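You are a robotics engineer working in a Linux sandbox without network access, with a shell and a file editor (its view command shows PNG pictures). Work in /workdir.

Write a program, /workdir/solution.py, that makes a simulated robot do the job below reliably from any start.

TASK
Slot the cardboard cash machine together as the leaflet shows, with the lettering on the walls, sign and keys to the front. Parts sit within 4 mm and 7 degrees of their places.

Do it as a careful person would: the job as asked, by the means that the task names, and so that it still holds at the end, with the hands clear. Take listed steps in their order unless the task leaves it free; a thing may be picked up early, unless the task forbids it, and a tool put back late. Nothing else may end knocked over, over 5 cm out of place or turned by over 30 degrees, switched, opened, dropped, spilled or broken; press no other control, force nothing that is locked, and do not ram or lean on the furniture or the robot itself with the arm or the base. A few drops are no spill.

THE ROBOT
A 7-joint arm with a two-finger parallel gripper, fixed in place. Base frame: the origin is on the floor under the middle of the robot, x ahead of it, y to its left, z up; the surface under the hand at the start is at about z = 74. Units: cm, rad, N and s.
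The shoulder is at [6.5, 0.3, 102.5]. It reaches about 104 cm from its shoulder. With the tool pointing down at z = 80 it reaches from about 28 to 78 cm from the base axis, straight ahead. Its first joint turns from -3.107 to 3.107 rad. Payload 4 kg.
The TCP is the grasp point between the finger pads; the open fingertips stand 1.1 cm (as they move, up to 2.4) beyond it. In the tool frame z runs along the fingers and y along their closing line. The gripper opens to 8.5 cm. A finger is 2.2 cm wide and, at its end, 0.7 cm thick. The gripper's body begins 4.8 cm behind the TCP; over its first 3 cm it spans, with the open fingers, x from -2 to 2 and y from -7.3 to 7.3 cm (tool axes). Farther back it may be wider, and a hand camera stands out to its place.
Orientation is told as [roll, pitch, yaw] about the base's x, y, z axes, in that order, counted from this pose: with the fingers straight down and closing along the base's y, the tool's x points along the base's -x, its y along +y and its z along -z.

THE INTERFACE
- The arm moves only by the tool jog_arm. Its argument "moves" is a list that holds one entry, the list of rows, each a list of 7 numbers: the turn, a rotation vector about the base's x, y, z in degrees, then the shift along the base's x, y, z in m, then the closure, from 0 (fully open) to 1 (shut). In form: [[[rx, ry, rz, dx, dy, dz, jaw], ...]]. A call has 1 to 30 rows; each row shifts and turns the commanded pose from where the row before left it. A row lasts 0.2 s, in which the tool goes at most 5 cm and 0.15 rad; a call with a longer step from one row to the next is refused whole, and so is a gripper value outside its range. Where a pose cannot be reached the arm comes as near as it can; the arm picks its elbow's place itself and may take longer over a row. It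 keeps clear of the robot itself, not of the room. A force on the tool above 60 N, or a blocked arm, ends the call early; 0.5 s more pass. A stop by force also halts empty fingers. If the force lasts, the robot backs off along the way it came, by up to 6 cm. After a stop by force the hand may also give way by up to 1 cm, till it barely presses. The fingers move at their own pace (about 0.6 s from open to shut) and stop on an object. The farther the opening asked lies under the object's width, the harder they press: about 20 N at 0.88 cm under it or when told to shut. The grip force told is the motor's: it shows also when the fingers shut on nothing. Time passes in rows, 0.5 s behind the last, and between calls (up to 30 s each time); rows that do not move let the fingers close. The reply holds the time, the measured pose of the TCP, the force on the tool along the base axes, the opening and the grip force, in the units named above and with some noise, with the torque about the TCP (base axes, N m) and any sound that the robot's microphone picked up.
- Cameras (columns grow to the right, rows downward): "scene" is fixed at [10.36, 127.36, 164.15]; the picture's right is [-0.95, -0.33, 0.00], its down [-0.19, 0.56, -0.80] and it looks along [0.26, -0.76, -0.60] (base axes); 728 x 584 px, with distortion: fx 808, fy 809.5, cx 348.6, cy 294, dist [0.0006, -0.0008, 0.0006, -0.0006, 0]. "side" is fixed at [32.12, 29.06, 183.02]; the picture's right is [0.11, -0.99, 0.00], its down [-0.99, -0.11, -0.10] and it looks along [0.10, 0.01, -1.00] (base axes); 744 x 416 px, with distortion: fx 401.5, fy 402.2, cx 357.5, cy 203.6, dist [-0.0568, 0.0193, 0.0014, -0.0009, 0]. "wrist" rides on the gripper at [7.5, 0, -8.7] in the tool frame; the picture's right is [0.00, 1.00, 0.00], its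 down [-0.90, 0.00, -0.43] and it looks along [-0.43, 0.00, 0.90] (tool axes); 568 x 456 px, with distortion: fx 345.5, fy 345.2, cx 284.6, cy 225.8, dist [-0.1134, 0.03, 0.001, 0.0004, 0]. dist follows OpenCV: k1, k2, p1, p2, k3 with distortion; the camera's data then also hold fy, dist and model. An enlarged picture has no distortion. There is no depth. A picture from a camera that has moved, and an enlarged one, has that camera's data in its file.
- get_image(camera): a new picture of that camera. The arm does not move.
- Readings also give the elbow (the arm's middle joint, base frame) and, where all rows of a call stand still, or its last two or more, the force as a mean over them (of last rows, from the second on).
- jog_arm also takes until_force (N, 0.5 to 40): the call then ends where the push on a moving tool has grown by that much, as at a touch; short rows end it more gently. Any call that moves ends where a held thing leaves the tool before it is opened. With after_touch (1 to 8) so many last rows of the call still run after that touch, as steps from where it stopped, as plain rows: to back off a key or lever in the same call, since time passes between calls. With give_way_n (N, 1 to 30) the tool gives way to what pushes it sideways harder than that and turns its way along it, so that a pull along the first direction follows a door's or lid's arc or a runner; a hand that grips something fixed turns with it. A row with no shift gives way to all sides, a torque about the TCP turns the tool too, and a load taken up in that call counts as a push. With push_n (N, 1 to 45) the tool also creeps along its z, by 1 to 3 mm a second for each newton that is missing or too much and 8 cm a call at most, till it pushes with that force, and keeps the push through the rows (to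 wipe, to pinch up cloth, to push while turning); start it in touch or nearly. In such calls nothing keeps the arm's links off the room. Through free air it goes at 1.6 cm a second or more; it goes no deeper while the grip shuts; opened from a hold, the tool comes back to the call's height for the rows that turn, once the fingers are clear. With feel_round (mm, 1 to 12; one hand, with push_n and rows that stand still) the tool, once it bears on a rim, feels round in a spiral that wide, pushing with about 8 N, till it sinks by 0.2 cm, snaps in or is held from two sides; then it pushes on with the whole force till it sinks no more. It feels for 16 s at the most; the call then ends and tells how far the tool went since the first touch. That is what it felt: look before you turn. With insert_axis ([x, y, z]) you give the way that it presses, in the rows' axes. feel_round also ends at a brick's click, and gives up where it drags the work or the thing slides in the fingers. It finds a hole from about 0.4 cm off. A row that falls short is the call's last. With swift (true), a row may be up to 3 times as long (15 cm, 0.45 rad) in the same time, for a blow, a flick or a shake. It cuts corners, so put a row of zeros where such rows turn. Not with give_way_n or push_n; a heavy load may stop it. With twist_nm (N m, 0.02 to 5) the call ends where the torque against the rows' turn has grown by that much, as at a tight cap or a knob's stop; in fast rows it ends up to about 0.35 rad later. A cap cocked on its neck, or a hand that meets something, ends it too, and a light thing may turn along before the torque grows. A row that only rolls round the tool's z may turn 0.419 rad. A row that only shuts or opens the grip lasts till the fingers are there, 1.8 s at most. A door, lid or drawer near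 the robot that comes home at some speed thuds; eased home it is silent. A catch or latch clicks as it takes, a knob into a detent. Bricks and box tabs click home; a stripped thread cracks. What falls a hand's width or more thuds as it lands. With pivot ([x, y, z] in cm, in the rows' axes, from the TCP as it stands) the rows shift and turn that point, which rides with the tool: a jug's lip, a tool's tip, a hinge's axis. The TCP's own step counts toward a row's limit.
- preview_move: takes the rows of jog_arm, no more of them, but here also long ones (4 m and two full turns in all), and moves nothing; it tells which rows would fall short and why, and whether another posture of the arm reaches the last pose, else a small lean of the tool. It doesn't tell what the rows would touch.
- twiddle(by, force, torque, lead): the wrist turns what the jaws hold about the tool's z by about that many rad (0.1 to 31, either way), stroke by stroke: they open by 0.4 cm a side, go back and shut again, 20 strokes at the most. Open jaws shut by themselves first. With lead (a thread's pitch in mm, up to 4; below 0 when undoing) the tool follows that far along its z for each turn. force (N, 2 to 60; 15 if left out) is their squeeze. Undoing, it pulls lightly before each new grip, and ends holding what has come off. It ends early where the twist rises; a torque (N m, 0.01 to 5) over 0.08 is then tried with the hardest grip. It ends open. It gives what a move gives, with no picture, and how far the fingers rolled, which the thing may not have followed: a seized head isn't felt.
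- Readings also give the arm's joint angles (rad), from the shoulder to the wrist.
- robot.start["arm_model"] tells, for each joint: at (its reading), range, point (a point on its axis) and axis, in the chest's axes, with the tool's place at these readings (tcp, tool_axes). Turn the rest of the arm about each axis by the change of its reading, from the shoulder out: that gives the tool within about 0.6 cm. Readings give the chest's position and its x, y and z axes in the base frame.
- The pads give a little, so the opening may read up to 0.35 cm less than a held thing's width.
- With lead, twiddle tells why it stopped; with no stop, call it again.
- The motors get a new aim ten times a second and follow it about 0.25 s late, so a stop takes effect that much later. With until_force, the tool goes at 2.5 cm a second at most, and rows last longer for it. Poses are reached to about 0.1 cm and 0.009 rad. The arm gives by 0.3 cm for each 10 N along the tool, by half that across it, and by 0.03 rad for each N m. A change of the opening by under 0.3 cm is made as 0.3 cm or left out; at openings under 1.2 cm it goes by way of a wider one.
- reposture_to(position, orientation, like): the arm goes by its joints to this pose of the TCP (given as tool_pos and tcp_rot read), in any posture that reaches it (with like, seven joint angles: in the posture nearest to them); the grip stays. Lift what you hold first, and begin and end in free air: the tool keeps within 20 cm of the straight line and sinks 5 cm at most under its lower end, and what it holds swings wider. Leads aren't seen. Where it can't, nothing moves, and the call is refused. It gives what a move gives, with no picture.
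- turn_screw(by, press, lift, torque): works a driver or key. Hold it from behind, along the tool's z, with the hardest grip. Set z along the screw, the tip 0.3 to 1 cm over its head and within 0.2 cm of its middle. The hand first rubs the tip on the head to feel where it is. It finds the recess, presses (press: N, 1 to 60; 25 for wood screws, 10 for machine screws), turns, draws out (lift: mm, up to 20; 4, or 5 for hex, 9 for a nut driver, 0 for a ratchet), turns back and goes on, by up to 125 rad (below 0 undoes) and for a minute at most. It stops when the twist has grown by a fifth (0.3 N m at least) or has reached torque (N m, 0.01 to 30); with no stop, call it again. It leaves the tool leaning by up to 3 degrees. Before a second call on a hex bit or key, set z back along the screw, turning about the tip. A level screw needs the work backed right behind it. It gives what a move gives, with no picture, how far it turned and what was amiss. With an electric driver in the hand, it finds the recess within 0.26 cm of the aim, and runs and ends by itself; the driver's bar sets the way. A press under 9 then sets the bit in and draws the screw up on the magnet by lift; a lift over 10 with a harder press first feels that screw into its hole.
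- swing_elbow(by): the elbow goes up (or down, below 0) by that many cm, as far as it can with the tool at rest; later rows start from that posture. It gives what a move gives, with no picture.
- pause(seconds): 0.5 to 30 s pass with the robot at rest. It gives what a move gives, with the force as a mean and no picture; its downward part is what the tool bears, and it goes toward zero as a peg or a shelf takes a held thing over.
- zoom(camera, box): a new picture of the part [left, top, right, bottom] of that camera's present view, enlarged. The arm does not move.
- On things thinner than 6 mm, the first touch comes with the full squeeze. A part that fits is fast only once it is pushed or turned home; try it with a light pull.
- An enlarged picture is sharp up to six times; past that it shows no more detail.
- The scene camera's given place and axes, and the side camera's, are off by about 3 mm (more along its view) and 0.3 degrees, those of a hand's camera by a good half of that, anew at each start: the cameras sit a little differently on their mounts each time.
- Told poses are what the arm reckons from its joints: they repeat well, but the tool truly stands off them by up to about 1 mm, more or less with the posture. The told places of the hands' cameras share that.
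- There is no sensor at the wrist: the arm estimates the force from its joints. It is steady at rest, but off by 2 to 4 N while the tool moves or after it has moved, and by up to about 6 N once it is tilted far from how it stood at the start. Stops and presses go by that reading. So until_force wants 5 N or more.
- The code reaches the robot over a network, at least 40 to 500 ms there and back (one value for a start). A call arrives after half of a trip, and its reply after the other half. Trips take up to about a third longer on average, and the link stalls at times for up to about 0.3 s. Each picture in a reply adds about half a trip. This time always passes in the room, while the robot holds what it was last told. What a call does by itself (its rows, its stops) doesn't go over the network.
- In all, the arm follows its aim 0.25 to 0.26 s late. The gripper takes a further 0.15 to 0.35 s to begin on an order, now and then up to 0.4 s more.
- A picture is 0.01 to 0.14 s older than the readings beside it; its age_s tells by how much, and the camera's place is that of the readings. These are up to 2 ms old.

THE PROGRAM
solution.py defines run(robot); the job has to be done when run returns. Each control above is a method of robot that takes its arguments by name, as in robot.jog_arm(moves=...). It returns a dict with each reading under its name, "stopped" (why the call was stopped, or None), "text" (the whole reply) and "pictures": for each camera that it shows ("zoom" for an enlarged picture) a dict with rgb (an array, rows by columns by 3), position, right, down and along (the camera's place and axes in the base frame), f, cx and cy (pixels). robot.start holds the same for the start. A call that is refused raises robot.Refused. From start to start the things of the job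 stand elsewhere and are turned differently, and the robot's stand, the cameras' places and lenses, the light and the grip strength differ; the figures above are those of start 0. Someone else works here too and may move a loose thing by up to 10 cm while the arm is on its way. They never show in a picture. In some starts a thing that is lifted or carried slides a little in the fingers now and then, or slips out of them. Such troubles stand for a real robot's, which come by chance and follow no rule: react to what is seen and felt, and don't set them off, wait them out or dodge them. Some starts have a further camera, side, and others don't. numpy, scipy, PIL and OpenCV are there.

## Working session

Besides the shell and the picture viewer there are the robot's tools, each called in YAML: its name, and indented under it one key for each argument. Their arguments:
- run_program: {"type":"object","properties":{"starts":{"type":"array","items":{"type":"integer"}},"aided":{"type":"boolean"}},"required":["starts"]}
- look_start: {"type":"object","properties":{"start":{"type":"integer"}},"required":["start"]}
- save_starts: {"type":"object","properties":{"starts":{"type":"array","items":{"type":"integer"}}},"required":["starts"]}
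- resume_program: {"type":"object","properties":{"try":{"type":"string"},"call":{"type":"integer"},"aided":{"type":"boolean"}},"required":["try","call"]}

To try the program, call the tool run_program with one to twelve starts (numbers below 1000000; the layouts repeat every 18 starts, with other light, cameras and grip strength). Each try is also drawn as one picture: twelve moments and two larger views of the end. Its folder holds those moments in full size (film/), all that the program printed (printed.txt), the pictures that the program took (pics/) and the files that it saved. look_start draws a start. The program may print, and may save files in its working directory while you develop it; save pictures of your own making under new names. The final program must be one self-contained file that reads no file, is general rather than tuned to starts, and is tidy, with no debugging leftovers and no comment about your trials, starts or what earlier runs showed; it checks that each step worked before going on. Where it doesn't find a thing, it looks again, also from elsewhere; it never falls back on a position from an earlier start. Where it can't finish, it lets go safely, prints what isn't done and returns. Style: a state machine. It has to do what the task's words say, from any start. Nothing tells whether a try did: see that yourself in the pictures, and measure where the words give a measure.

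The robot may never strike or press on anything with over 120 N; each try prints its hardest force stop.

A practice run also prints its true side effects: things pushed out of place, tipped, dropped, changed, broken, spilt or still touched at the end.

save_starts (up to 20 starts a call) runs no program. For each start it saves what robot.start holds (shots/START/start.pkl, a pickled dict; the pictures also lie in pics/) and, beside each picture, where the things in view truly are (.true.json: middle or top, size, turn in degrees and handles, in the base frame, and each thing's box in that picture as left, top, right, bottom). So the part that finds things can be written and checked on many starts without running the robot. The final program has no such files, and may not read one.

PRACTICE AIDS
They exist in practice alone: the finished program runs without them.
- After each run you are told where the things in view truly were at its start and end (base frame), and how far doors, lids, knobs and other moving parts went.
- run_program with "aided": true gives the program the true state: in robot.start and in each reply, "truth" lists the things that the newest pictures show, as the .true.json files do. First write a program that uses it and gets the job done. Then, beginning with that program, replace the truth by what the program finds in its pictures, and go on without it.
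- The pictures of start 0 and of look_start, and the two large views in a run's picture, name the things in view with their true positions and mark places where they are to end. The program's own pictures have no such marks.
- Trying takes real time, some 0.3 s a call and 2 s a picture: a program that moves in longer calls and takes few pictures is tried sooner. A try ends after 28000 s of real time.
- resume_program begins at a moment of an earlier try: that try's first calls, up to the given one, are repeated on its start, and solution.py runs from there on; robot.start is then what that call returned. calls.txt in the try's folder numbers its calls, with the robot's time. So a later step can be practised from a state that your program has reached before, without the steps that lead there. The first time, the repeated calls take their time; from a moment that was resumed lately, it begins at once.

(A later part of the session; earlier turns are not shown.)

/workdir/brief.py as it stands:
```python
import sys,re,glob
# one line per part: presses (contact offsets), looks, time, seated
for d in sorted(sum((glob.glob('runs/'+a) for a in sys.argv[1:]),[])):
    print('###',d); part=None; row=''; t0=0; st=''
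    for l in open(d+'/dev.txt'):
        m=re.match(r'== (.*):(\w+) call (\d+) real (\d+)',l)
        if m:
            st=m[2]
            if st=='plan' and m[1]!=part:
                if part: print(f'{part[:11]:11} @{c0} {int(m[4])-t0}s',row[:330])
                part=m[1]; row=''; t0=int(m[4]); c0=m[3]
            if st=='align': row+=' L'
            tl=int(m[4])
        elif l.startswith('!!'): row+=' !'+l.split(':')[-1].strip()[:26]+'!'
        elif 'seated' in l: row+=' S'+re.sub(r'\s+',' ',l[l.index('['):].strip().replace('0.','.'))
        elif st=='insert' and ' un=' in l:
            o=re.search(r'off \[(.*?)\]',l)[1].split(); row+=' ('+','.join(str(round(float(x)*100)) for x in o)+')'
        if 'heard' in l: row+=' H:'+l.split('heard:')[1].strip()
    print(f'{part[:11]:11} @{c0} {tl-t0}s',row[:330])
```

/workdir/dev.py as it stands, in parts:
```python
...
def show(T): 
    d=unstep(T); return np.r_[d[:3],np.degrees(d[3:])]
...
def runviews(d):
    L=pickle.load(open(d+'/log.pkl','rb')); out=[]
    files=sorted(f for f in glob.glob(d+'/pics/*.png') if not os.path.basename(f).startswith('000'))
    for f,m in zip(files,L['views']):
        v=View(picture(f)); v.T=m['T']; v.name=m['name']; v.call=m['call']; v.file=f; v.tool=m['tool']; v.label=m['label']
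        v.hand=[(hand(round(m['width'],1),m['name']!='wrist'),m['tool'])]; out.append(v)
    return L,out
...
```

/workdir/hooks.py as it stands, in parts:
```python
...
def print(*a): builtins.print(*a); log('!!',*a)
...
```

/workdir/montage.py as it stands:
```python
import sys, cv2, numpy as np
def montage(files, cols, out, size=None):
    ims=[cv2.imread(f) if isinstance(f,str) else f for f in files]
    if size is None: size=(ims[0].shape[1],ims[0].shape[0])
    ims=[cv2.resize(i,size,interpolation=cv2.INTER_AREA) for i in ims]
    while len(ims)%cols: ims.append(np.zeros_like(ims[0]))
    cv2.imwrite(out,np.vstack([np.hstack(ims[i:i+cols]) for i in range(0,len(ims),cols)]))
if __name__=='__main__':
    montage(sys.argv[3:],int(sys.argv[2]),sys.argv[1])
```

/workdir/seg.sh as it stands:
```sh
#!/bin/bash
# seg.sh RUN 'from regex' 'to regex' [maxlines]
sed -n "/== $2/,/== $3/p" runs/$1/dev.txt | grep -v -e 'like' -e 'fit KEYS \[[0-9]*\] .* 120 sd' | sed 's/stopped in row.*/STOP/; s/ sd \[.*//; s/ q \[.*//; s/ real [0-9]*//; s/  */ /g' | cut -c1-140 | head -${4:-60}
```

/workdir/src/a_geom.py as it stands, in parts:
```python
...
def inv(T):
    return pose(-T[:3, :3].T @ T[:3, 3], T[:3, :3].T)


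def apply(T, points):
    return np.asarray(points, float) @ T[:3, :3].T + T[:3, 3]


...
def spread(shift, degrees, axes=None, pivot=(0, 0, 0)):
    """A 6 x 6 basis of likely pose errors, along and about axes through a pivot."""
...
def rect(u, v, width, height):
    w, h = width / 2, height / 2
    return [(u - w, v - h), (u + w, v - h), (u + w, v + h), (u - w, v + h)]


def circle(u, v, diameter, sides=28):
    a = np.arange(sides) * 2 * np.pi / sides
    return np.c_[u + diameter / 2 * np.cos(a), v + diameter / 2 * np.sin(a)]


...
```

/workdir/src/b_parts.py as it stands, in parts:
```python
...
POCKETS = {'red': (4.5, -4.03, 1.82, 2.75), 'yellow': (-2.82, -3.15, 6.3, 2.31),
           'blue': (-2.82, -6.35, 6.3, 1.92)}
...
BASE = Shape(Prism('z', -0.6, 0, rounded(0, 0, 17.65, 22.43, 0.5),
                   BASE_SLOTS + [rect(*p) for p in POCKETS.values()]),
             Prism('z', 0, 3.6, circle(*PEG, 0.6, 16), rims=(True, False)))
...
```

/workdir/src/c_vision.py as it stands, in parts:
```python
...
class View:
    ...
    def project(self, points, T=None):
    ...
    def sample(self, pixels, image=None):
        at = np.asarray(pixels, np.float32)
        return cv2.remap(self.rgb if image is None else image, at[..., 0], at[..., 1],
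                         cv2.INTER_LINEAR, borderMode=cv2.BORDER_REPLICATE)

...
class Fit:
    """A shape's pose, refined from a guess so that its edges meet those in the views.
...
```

View /workdir/start0/pics/000_scene.png

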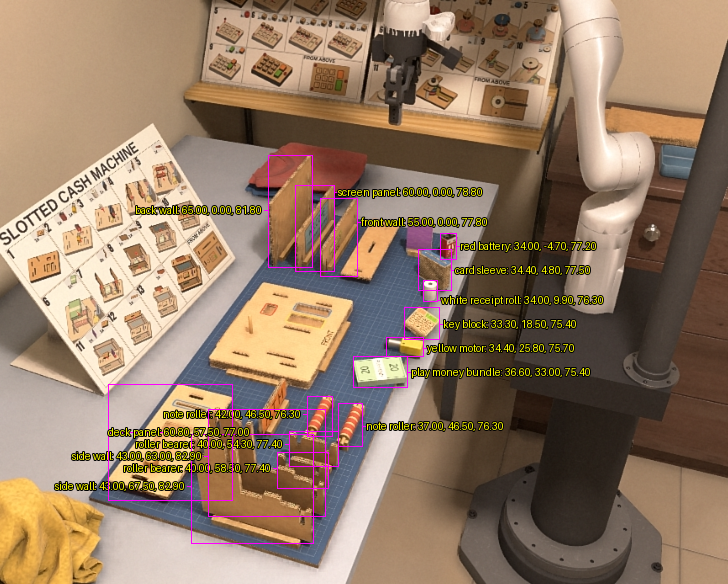

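```bash
cd /workdir; python brief.py '015*'; ls runs/015_start8; cat t20.py t22.py t12.py dev.py
```

```text
### runs/015_start1
battery     @28 44s  !the arm was stopped on its! !the arm was stopped on its! !the arm was stopped on its! !the arm was stopped on its! !!! SKIP!
motor       @39 79s  L (-1,-3,10) S[-.01 -.02 .01 .06 -.27 -.01]
receipt rol @58 98s  L (0,7,3) (8,0,2) S[ .09 -.06 .03 .12 -.30 12.47]
card sleeve @79 142s  L (8,2,59) (-5,-2,60) (-1,1,60) L (6,-10,62) (-6,6,2) S[ -.06 .02 .00 -.20 .86 179.98]
right beare @108 85s  L (8,-1,7) S[ .03 -.06 .04 .06 -.34 .05]
left bearer @129 86s  !the arm was stopped on its! !!
### runs/015_start10
battery     @28 89s  L (6,2,7) S[ .01 .00 -.05 .70 -1.06 .31]
motor       @47 79s  L (8,8,0) S[ .04 .07 .02 .56 -.27 .36]
receipt rol @66 93s  L (-5,2,26) (6,-3,-1) S[ .04 -.04 -.00 .06 .11 -6.39]
card sleeve @88 294s  L (-3,3,50) (3,-4,46) (2,-6,46) L (2,11,48) (-6,1,48) (6,1,48) L (-13,-14,59) (-10,11,61) (12,2,57) L (-7,-7,58) (6,-16,58) (13,16,55) L (-15,2,61) (20,-9,59) (1,24,2) S[ .03 .19 -.07 -.08 3.22 -179.80]
right beare @138 83s  L (7,-2,100) (-8,2,9) S[-.07 .00 .07 .37 -.19 .13]
left bearer @158 81s  L (1,-5,1) S[ .02 -.06 -.04 -.21 -.17 -.07]
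back roller @177 80s  L (4,0,14) S[ .03 -.02 .05 .55 .31 -.11]
front rolle @198 62s  L (7,7,-1) S[ .05 .11 .04 .77 1.27 -.24]
money       @217 74s  L (12,5,1) S[ -.16 .02 .06 -.41 -.01 -179.88]
right side  @236 103s  L (10,1,113) (-5,-2,11) S[-.11 -.07 .11 .12 -.04 .17]
left side w @256 188s  L (-1,-8,93) (5,6,124) (-4,0,110) L (-10,15,124) (6,-7,110) (0,11,124) L (-6,-11,100) (3,-17,109) (-7,-8,8) S[-.08 -.11 .12 .08 .12 .01]
front wall  @291 75s  L (0,-1,147) (8,1,5) S[ .07 .08 .03 .03 .18 -.19]
back wall   @311 87s  L (4,-2,967) (-8,-8,357) (8,5,6) S[ .09 .05 -.07 -.31 .18 -.23]
screen      @332 71s  L (4,-3,363) (3,2,9) S[ .02 .07 -.03 .17 .70 -.10]
deck        @352 78s  L (3,-1,3) S[ .01 .04 .00 .18 -.10 -.02]
card        @373 237s  !it has been shifted! L (2,-5,227) (1,1,71) (0,3,71) (5,-4,71) (7,-5,71) (-4,3,71) (-3,3,70) L (0,1,226) (1,-9,65) (2,-8,64) (-2,1,63) (-3,1,64) (0,17,64) (-1,20,64) L (-21,-5,544) (-11,2,539) (12,-4,536) (16,-1,515) (20,0,110) (23,-5,108) (-10,-16,111) (-11,-19,110)
### runs/015_start14
battery     @29 76s  L (9,-1,3) S[ .03 .05 -.11 .83 -4.48 179.40]
motor       @48 143s  !the arm was stopped on its! L (-3,7,0) S[-.00 .06 -.06 1.07 -.77 .11]
receipt rol @96 249s  L (0,6,263) !it has slipped out of the ! !the receipt roll is not wh! !the receipt roll is not wh! !the receipt roll is not wh! !!! SKIP!
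card sleeve @159 98s  L (-2,2,49) (3,-8,-12) S[ .08 .03 -.06 .47 .27 -.11]
right beare @181 67s  L (3,-2,-18) S[ .09 -.03 -.13 -.03 -.60 -.15]
left bearer @200 77s  L (9,-2,-2) S[ .04 .00 -.08 -.09 .07 -.02]
back roller @219 76s  L (7,2,4) S[ .03 .07 .06 -.66 1.36 -.08]
front rolle @240 68s  L (-5,-1,6) S[ .02 .02 .02 -.28 .10 .05]
money       @261 68s  L (-1,2,-29) S[ .01 .03 -.26 -.65 .07 -.39]
right side  @280 133s  L (6,-4,90) (0,7,107) (2,-10,88) (6,-11,85) L (-2,-4,-3) S[-.04 -.10 .00 .37 -.17 .19]
left side w @307 78s  L (2,-2,-5) S[ .02 -.09 -.12 .56 .26 .30]
front wall  @326 72s  L (2,-2,164) (-1,0,12) S[ .04 -.05 -.02 -.40 .38 -.26]
back wall   @346 96s  L (-198,-6,1068) (-3,5,466) (11,-2,-2) (11,-4,-4) S[ .11 -.16 -.07 -.79 -.67 -.46]
screen      @368 72s  L (-1,-2,362) (2,8,4) S[-.02 -.00 -.04 .03 .48 .26]
deck        @388 61s  L (5,7,3) S[-.05 .10 .04 -.22 -.07 -.00]
card        @409 366s  L (3,-8,228) (-1,6,51) (0,5,51) (1,-5,51) (6,-7,50) (-9,2,53) (-6,-1,52) L (1,7,227) (9,11,78) (14,11,77) (0,-17,77) (-1,-13,77) (-7,9,76) (-6,9,76) L (-15,-6,242) (-5,-9,123) (-6,-13,119) (4,-3,117) (17,-6,110) (-12,5,119) (-15,2,115) L !the machine is not where i! (2,-12,129) (-3,-10,127) (8,-11,125) (11,-17,119) (0,0,119)
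### runs/015_start8
battery     @28 78s  L (0,5,8) S[ -.01 -.01 -.11 .79 -4.63 179.06]
motor       @47 71s  L (-1,3,-3) S[ .01 -.00 -.03 .86 .85 -.11]
receipt rol @66 86s  L (2,4,10) (2,6,7) S[ -.03 .01 -.24 -155.24 91.03 -.43]
card sleeve @88 92s  L (12,0,55) (-11,-4,58) (3,-2,-2) S[ .02 -.06 .02 .81 -.37 -179.75]
right beare @109 72s  L (4,8,2) S[ .07 -.03 -.03 .35 .18 .22]
left bearer @128 80s  L (2,1,-1) S[ .01 .02 .01 -.04 -.07 .29]
back roller @147 72s  L (5,4,1) S[ .00 .02 -.06 .35 .06 .25]
front rolle @166 66s  L (2,7,-9) S[ .06 .05 -.02 .61 .31 .03]
money       @185 119s  L (7,-5,-3) !it does not sit in its pla! L (7,5,9) S[ .11 -.14 -.22 -.79 .08 -.27]
right side  @224 93s  L (4,-2,-3) S[-.09 -.14 .04 .03 -.16 .32]
left side w @243 168s  L (3,1,96) (0,1,95) (-3,-3,97) L (-3,5,91) (10,-8,88) (1,-3,-7) S[-.03 -.05 .01 -.11 -.12 .36]
front wall  @271 101s  L (4,4,195) (3,32,21) (0,30,21) S[.04 .24 .06 1.27 .38 .42]
back wall   @292 92s  L (2,-6,961) (-5,4,368) (3,2,-5) S[ .04 -.15 -.10 .57 .52 -.22]
screen      @313 573s  L (-1,4,525) (-2,4,524) (-3,-3,521) (-3,-3,521) (10,1,525) (8,-2,524) L (-22,-5,538) (-22,-6,538) (11,21,56) (-1,23,40) (-1,22,38) (4,3,61) (7,6,49) L L L L (-6,9,528) (-7,7,528) (3,-6,529) (1,-1,532) (3,-9,530) (11,-9,531) L (-13,2,531) (-14,0,531) (9,12,535) (9,16,535) (-4,-25,532) (-5,-24,532) L !it does not go in! (1,-1,134
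calls.txt
dev.txt
film
film.png
log.pkl
pics
printed.txt
solution.py
from replay import *
for r in sys.argv[1:]:
  for j in moments(r,'align',first=True):
    b=j.bench; p=j.part; t=time.time(); T=j.arm.tool@inv(j.grasp.tool)
    views,kit=b.close_up(p,T); f=b.in_hand(p,T,views,kit); seat=b.seat(p,f.T,views,kit)
    w=b.in_hand(p,T,views[:1],kit)
    print(r[4:],j.views[0].call,p.name[:10].ljust(10),len(views),fmt(show(inv(T)@f.T)),f'{f.support:.2f}/{f.merit:.2f}','| wrist',fmt((w.T-f.T)[:3,3]),f'{w.support:.2f}','| seat',fmt(apply(seat,p.place[:3,3])-apply(b.kit,p.place[:3,3])),f'{time.time()-t:.0f}s')
from replay import *
j=next(moments(sys.argv[1],'align',[sys.argv[2]])); b=j.bench; p=j.part; T=j.arm.tool@inv(j.grasp.tool)
views,kit=b.close_up(p,T); f=b.in_hand(p,T,views,kit); print(show(inv(T)@f.T),f.merit)
f0=Fit(p.shape,T,spread(0.01,0.05),views,b.bodies(kit=kit)[3:]); print(show(inv(T)@f0.T),f0.merit)
for vs in (views[:1],views[1:]):
    g=Fit.best(p.shape,T,spread(0.2,0.5),vs,b.bodies(kit=kit)[3:]); print('single',show(inv(T)@g.T),g.merit)
montage([draw(v,[x]) for x in (f0,f) for v in views],2,'v/o.png',(900,720))
from dev import *
import sys
def fits(run,calls,out,cols=3,size=(640,512),raw=False):
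    L,V=runviews(run); ims=[]
    for c in calls:
        v=next(v for v in V if v.call==c)
        im=np.ascontiguousarray(cv2.imread(v.file))
        if not raw:
            last={}
            for f in L['fits']:
                for cc,px,w in f['matches']:
                    if cc==c: last[f['name']]=(px,w)
            for px,w in last.values():
                for q,ww in zip(px,w): cv2.circle(im,tuple(np.rint(q*16).astype(int)),14,(0,255,0) if ww>.15 else (0,0,255),-1,cv2.LINE_AA,4)
        cv2.putText(im,f'{c} {v.label}',(5,18),0,0.6,(255,255,0),2)
        ims.append(im)
    montage(ims,cols,out,size)
if __name__=='__main__':
    a=[x for x in sys.argv[2:] if x!='raw']
    fits('runs/'+sys.argv[1],[int(x) for x in a],'v/o.png',cols=2 if len(a) in(2,4) else min(3,len(a)),raw='raw' in sys.argv)
import pickle,glob,os,time,json
for f in sorted(glob.glob('/workdir/src/[a-y]_*.py')): exec(compile(open(f).read(),f,'exec'))
np.set_printoptions(precision=3,suppress=True,linewidth=200)
from montage import montage
def load(n):
    r,n=n.split('/'); return pickle.load(open(glob.glob(f'/workdir/runs/{r}*/{n}.pkl')[0],'rb'))
def show(T): 
    d=unstep(T); return np.r_[d[:3],np.degrees(d[3:])]
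def draw(v,fits=(),shapes=()):
    im=np.ascontiguousarray(v.rgb[...,::-1]).clip(0,255).astype(np.uint8)
    for f in fits:
        for vv,p,px,n,w in f.matches:
            if vv is v:
                for q,ww in zip(v.project(apply(f.T,p)),w): cv2.circle(im,tuple(np.rint(q*16).astype(int)),14,(0,255,0) if ww>.15 else (0,0,255),-1,cv2.LINE_AA,4)
    for s,T in shapes:
        P=apply(T,s.edges[:,0]); P=P[v.sees(P,[(s,T)])]
        for q in v.project(P): cv2.circle(im,tuple(np.rint(q*16).astype(int)),12,(255,255,0),-1,cv2.LINE_AA,4)
    return im
def ortho(views,o,u,v,ur,vr,s=40):
    import ortho as O
    return O.ortho([dict(rgb=w.rgb.clip(0,255).astype(np.uint8),w=w) for w in views],o,u,v,ur,vr,s,proj=lambda p,P:p['w'].project(P))
def picture(path):
    d=json.load(open(path[:-4]+'.json')); d['rgb']=cv2.imread(path)[...,::-1]; return d
def runviews(d):
    L=pickle.load(open(d+'/log.pkl','rb')); out=[]
    files=sorted(f for f in glob.glob(d+'/pics/*.png') if not os.path.basename(f).startswith('000'))
    for f,m in zip(files,L['views']):
        v=View(picture(f)); v.T=m['T']; v.name=m['name']; v.call=m['call']; v.file=f; v.tool=m['tool']; v.label=m['label']
        v.hand=[(hand(round(m['width'],1),m['name']!='wrist'),m['tool'])]; out.append(v)
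    return L,out
NAMES={'battery':'red battery','motor':'yellow motor','receipt roll':'white receipt roll','card sleeve':'card sleeve','money':'play money bundle','key block':'key block'}
def truth(s):
    t={}
    for f in glob.glob(f'/workdir/shots/{s%18}/pics/*.true.json'):
        for x in json.load(open(f))['things']: t[x['name']]=x
    return t
PART={p.name:p for p in PARTS}
```

```bash
cd /workdir; ./seg.sh 015_start10 'card:insert' 'card:align' 16;  ./seg.sh 015_start14 'card:insert' 'card:align' 10; for r in runs/01[45]_*; do echo $r $(awk '/^== /{s=$0} /fit [A-Z]+ /{ if (s ~ /align/) print}' $r/dev.txt | sed 's/.*fit \([A-Z]*\) \[[0-9, ]*\] \[\([^]]*\)\].*/\1 \2/' | awk '{m=sqrt($2*$2+$3*$3+$4*$4); a=sqrt($5*$5+$6*$6+$7*$7); if (m>0.3||a>3) printf "%s(%.1f,%.1f,%.1f|%.0f) ",$1,$2,$3,$4,a}' | cut -c1-420); done
```

```text
== card:insert call 391
 392 jog 2 t 640.9 off [0.03 0.01 7.23] rot [0.04 0.01 0.13] F [0.3, -1.2, 2.1] w 0.28 26.7 5s 
 393 jog 20 un=6 t 645.7 off [ 0.02 -0.05 2.27] rot [0.04 0.01 0.02] F [0.7, -0.5, 1.3] w 0.28 26.7 12s 
 394 jog 13 un=6 t 648.5 off [0.01 0.01 0.71] rot [0.04 0.01 0.02] F [1.2, -0.1, 2.2] w 0.28 26.5 10s STOP
 395 jog 7 un=9 t 650.5 off [0.00 0.03 0.71] rot [0.04 0.13 0.02] F [1.1, -0.1, 2.3] w 0.28 27.0 9s STOP
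 396 jog 11 un=6 t 653.0 off [ 0.05 -0.04 0.71] rot [0.04 0.01 0.02] F [0.8, -0.8, 0.7] w 0.28 26.9 10s STOP
 397 jog 7 un=9 t 655.0 off [ 0.07 -0.05 0.71] rot [0.04 0.01 0.02] F [0.9, -1.1, 1.0] w 0.28 27.2 9s STOP
 398 jog 11 un=6 t 657.5 off [-0.04 0.03 0.71] rot [ 0.15 -0.22 0.02] F [2.3, -0.5, 0.7] w 0.28 26.8 11s STOP
 399 jog 7 un=9 t 659.4 off [-0.03 0.03 0.70] rot [ 0.04 -0.10 0.02] F [1.6, -0.9, 0.7] w 0.28 26.5 9s STOP
 400 jog 9 t 662.1 off [-0.10 -0.09 7.58] rot [ 0.04 -0.10 0.02] F [-0.5, -1.4, -1.1] w 0.28 27.2
== card:align call 400
== card:insert call 402
 403 jog 2 t 665.5 off [-0.12 -0.18 7.11] rot [-0.50 0.06 -0.18] F [0.3, -1.7, 0.4] w 0.28 27.0 5s 
 404 jog 20 un=6 t 670.3 off [-0.00 0.01 2.26] rot [-0.50 0.06 -0.18] F [0.0, -0.8, 1.5] w 0.28 26.9 13s 
 405 jog 13 un=6 t 673.0 off [ 0.01 -0.09 0.65] rot [-0.50 -0.06 -0.18] F [0.7, -0.2, 3.0] w 0.28 26.8 12s STOP
 406 jog 7 un=9 t 675.0 off [ 0.02 -0.08 0.64] rot [-0.38 -0.06 -0.18] F [0.3, -0.2, 2.9] w 0.28 26.6 10s STOP
== card:insert call 422
 423 jog 2 t 634.6 off [0.03 0.02 7.22] rot [ 0.08 0.20 -0.22] F [0.1, 1.4, 0.9] w 0.29 21.4 4s 
 424 jog 20 un=6 t 639.3 off [ 0.03 -0.08 2.28] rot [ 0.08 0.20 -0.22] F [-0.3, 0.7, 0.1] w 0.29 20.9 9s 
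 425 jog 13 un=6 t 642.3 off [-0.01 0.06 0.51] rot [ 0.08 0.20 -0.22] F [-0.4, 0.4, 1.0] w 0.29 21.1 10s STOP
 426 jog 6 un=9 t 644.1 off [-0.00 0.05 0.51] rot [ 0.08 0.31 -0.22] F [-0.6, 0.5, 1.4] w 0.29 21.2 8s STOP
 427 jog 10 un=6 t 646.4 off [ 0.01 -0.05 0.51] rot [ 0.08 0.20 -0.22] F [-0.5, 0.2, 1.0] w 0.29 21.5 9s STOP
 428 jog 6 un=9 t 648.2 off [ 0.06 -0.07 0.50] rot [ 0.08 0.20 -0.22] F [-0.8, 0.3, 1.6] w 0.29 21.4 8s STOP
 429 jog 10 un=6 t 650.5 off [-0.09 0.02 0.53] rot [ 0.08 0.20 -0.22] F [-0.8, 0.3, 1.6] w 0.29 21.3 10s STOP
 430 jog 6 un=9 t 652.4 off [-0.06 -0.01 0.52] rot [ 0.08 0.20 -0.22] F [-0.6, 0.3, 1.5] w 0.29 20.5 8s STOP
 431 jog 9 t 654.9 off [-0.16 0.02 7.50] rot [ 0.08 0.20 -0.11] F [-1.4, 0.4, -1.1] w 0.29 21.0
runs/014_start0 SCREEN(0.0,0.3,0.1|1) SCREEN(0.0,0.3,0.1|0) DECK(0.0,-0.0,0.5|1) KEYS(0.4,-0.0,0.1|2) KEYS(0.8,0.0,0.3|1) KEYS(-0.3,-0.0,-0.2|3) KEYS(-0.3,-0.0,-0.2|3) KEYS(-0.4,-0.0,0.0|3) KEYS(-0.4,-0.0,0.0|3) KEYS(0.2,-0.0,-0.2|4) KEYS(0.2,-0.0,-0.2|4) KEYS(-0.0,-0.1,-0.1|4)
runs/014_start3 BATTERY(0.0,-0.4,-0.3|1) MONEY(0.1,0.0,-0.4|2) SIDE(-0.1,0.0,0.3|0) FRONT(0.0,0.1,-0.4|1) BACK(0.1,0.5,-0.3|0) BACK(-0.1,0.3,-0.0|0) BACK(-0.1,0.3,-0.1|0) BACK(-0.1,-0.4,0.1|0) SCREEN(-0.0,-0.5,-0.3|0) SCREEN(-0.0,0.1,0.3|0) SCREEN(-0.1,0.1,0.3|0)
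runs/014_start5
runs/014_start9 BATTERY(0.1,0.1,0.3|1) BEARER(0.3,-0.0,-0.0|0) BEARER(0.3,-0.0,0.1|0) SIDE(0.3,-0.0,-0.0|0) SIDE(0.3,-0.0,-0.0|0) SIDE(0.3,-0.0,0.0|0) SIDE(0.3,-0.0,0.1|0) SIDE(0.3,-0.0,0.1|0) SIDE(0.3,-0.0,0.1|0) SIDE(0.3,-0.0,0.1|0)
runs/015_start1
runs/015_start10 SLEEVE(0.0,0.2,-0.2|9) SLEEVE(0.1,0.1,-0.6|8) SLEEVE(-0.0,0.1,0.1|3) SLEEVE(0.0,0.2,-0.4|11) SLEEVE(0.0,0.2,-0.8|4) SLEEVE(0.0,0.1,-0.9|3) SLEEVE(-0.0,0.0,-0.0|3) SLEEVE(-0.0,0.2,-0.4|11) CARD(0.1,-0.0,-0.4|0) CARD(0.1,-0.0,-0.4|0) CARD(0.1,-0.0,-0.4|0) CARD(0.1,-0.0,-0.4|0) CARD(0.1,-0.0,-0.4|0) CARD(0.1,-0.0,-0.4|0)
runs/015_start14 SLEEVE(0.0,0.1,-0.2|8) SLEEVE(-0.0,0.1,-0.4|15) SLEEVE(0.0,0.1,0.2|11) MONEY(0.1,-0.1,-0.3|0) BACK(0.0,-0.2,-0.4|3) BACK(0.0,-0.1,-0.3|2) BACK(0.0,-0.2,-0.4|3) BACK(0.0,-0.1,-0.3|2) BACK(0.0,-0.2,-0.5|3) BACK(0.0,-0.1,-0.3|2) BACK(0.0,-0.2,-0.4|3) BACK(0.0,-0.2,-0.4|3) BACK(0.0,-0.1,-0.3|2) BACK(0.0,-0.1,-0.3|2) BACK(-0.0,-0.1,-0.3|2) BACK(0.0,-0.1,-0.4|2) BACK(0.0,-0.2,-0.4|3) BACK(0.0,-0.1,-0.4|2) BACK(0.0,-0.2,-0.
runs/015_start8 MOTOR(-0.0,0.1,0.1|5) MONEY(-0.1,-0.1,-0.1|3) MONEY(-0.0,-0.3,-0.7|2) FRONT(0.0,0.3,0.3|1) FRONT(0.0,0.3,0.3|1) FRONT(0.0,0.4,0.3|1) FRONT(0.0,0.4,0.3|1) FRONT(0.0,0.4,0.3|1) FRONT(0.0,0.3,0.3|1) FRONT(0.0,0.3,0.3|1) FRONT(0.0,0.4,0.3|1) BACK(0.0,-0.2,-0.3|0) BACK(0.0,-0.1,-0.3|0) BACK(0.0,-0.1,-0.3|0) SCREEN(-0.0,0.4,0.4|1) SCREEN(-0.0,0.4,0.4|1) SCREEN(-0.0,0.4,0.4|1) SCREEN(-0.0,0.4,0.4|1) SCREEN(-0.0,0.4,0.4|1) S
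```

```bash
cd /workdir
./seg.sh 015_start10 'card sleeve:plan' 'card sleeve:insert' 30; python t22.py 015_start10 sleeve
```

```text
== card sleeve:plan call 88
 choose_grasp c0.72 w6.2 o7.2 r7.3 tcp[ 0.00 -0.04 1.53] z[ 0.00 -0.00 -1.00] cam[ 0.00 1.00 -0.00] 1s
== card sleeve:approach call 88
 90 jog 12 t 144.0 [50.7, 0.51, 84.79] F [-0.2, 0.5, 0.8] w 7.16 0.1
 fit SLEEVE [91] [-0.08 -0.04 -0.11 0.04 0.08 -0.03] 0.99/0.72 192
 fit SLEEVE [91] [-0.08 -0.04 -0.11 0.04 0.08 -0.03] 0.99/0.72 192
 fit SLEEVE [91] [-0.08 -0.04 -0.11 0.04 0.08 -0.03] 0.99/0.72 192
 fit SLEEVE [91] [-0.08 -0.04 -0.11 0.04 0.08 -0.03] 0.99/0.73 192
 fit SLEEVE [91] [-0.08 -0.04 -0.11 0.04 0.08 -0.03] 0.99/0.72 192
 fit SLEEVE [91] [-0.08 -0.04 -0.11 0.04 0.08 -0.03] 0.99/0.72 192
 fit SLEEVE [91] [-0.08 -0.04 -0.11 0.03 0.08 -0.04] 0.99/0.73 192
 fit SLEEVE [91] [-0.08 -0.04 -0.11 0.04 0.08 -0.03] 0.99/0.72 192
 fit SLEEVE [91] [-0.00 -0.01 -0.02 0.06 0.02 -0.01] 0.99/0.74 192
 fit SLEEVE [91] [-0.00 -0.01 -0.02 0.06 0.02 -0.01] 0.99/0.74 192
 fit SLEEVE [91] [-0.00 -0.01 -0.02 0.06 0.02 -0.01] 0.99/0.74 192
 fit SLEEVE [91] [-0.00 -0.01 -0.02 0.05 0.02 -0.01] 0.99/0.74 192
 fit SLEEVE [91] [-0.00 -0.01 -0.02 0.06 0.02 -0.01] 0.99/0.74 192
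 fit SLEEVE [91] [-0.00 -0.01 -0.02 0.06 0.02 -0.01] 0.99/0.74 192
 fit SLEEVE [91] [-0.00 -0.01 -0.02 0.06 0.02 -0.01] 0.99/0.74 192
 fit SLEEVE [91] [-0.00 -0.01 -0.02 0.06 0.02 -0.01] 0.99/0.74 192
 fit MONEY [92] [-0.04 -0.01 -0.05 -0.26 -0.39 -0.01] 1.00/0.83 120
== card sleeve:grip call 92
 93 jog 1 t 146.8 [50.77, 0.36, 84.43] F [-0.3, 0.3, 1.4] w 7.16 0.1 2s 
 94 jog 12 un=7 t 150.0 [50.83, 0.33, 79.49] F [0.8, -0.8, 1.4] w 7.16 0.0 5s 
 95 jog 2 un=7 t 151.2 [50.63, 0.44, 78.92] F [1.4, -0.2, 2.1] w 7.16 0.1 2s 
 96 jog 1 t 152.6 [50.66, 0.47, 78.94] F [1.0, -0.5, 1.4] w 6.11 11.6 3s 
 97 jog 3 t 154.0 off [-11.51 -22.31 0.50] rot [ 0.40 0.18 -166.32] F [-0.2, 0.4, -0.3] w 6.11 11.8 5s 
== card sleeve:carry call 97
 99 jog 30 t 161.2 off [ 0.22 -0.13 6.43] rot [-0.35 -0.11 0.41] F [-0.3, -0.8, 0.4] w 6.11 11.3
 100 jog 2 t 162.4 off [ 0.21 -0.11 1.78] rot [-0.24 -0.11 0.00] F [-0.1, -1.0, 1.8] w 6.11 11.4 5s 
[-0.007 -0.082  0.001 -0.768 -0.138  0.394] 0.6401309013052162
[ 0.01  -0.043  0.008  0.009  0.028  0.057] 0.4656968948377403
single [ 0.004 -0.131 -0.055 -0.523  0.151  0.157] 0.6143412890192117
single [-0.294 -0.257 -0.262 -0.467 -1.182  1.446] 0.5987938110067028
```

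View /workdir/v/o.png

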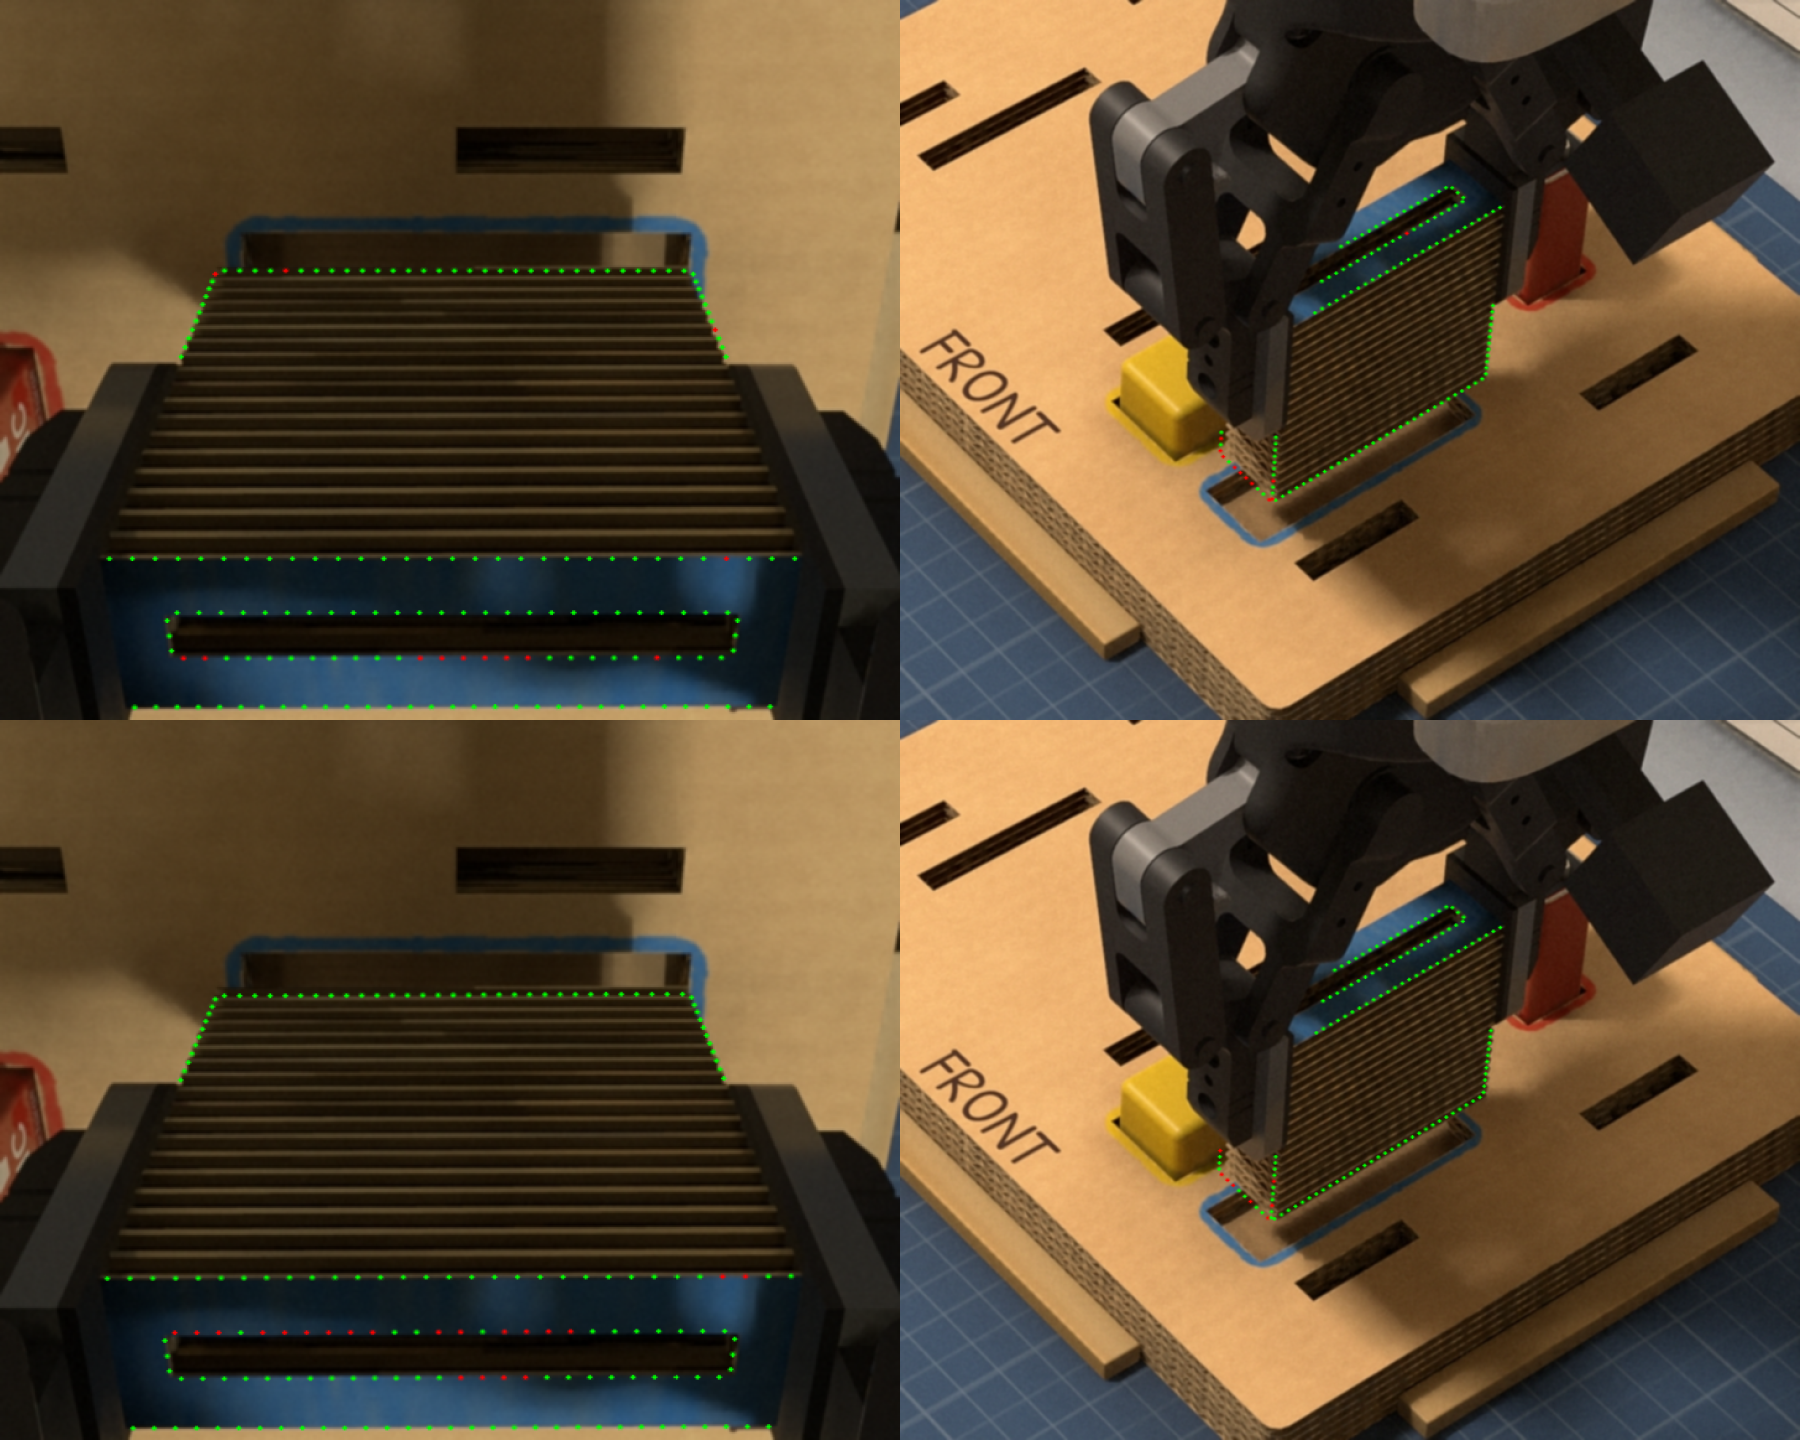

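```bash
cd /workdir; cat > t23.py <<'E'
from dev import *
L,V=runviews('runs/015_start10'); kit=L['kit']
vs=[v for v in V if v.name=='wrist'][:3]; ims=[]
s=50
for v in vs[1:]:
    v.T=v.T@L['mounts']['wrist']
    f=Fit(BASE,kit,spread(0.2,0.2),[v],most=900); print(show(inv(kit)@f.T),f.support)
    x,y=np.meshgrid(np.arange(-7,7,1/s),np.arange(8,-10,-1/s))
    im=v.sample(v.project(apply(f.T,np.stack([x,y,0*x],-1))))[...,::-1].clip(0,255).astype(np.uint8).copy()
    for p in POCKETS.values():
        for g,c in((0,(0,255,0)),(0.5,(255,0,255))):
            for u,w in rect(p[0],p[1],p[2]+g,p[3]+g): cv2.circle(im,(round((u+7)*s),round((8-w)*s)),2,c,-1)
    ims.append(im)
cv2.imwrite('v/o.png',np.hstack(ims))
E
python t23.py
```

```text
[ 0.022 -0.021  0.014 -0.035  0.01   0.013] 0.9906015037593985
[-0.001  0.014 -0.033 -0.072 -0.047  0.02 ] 0.9981515711645101
```

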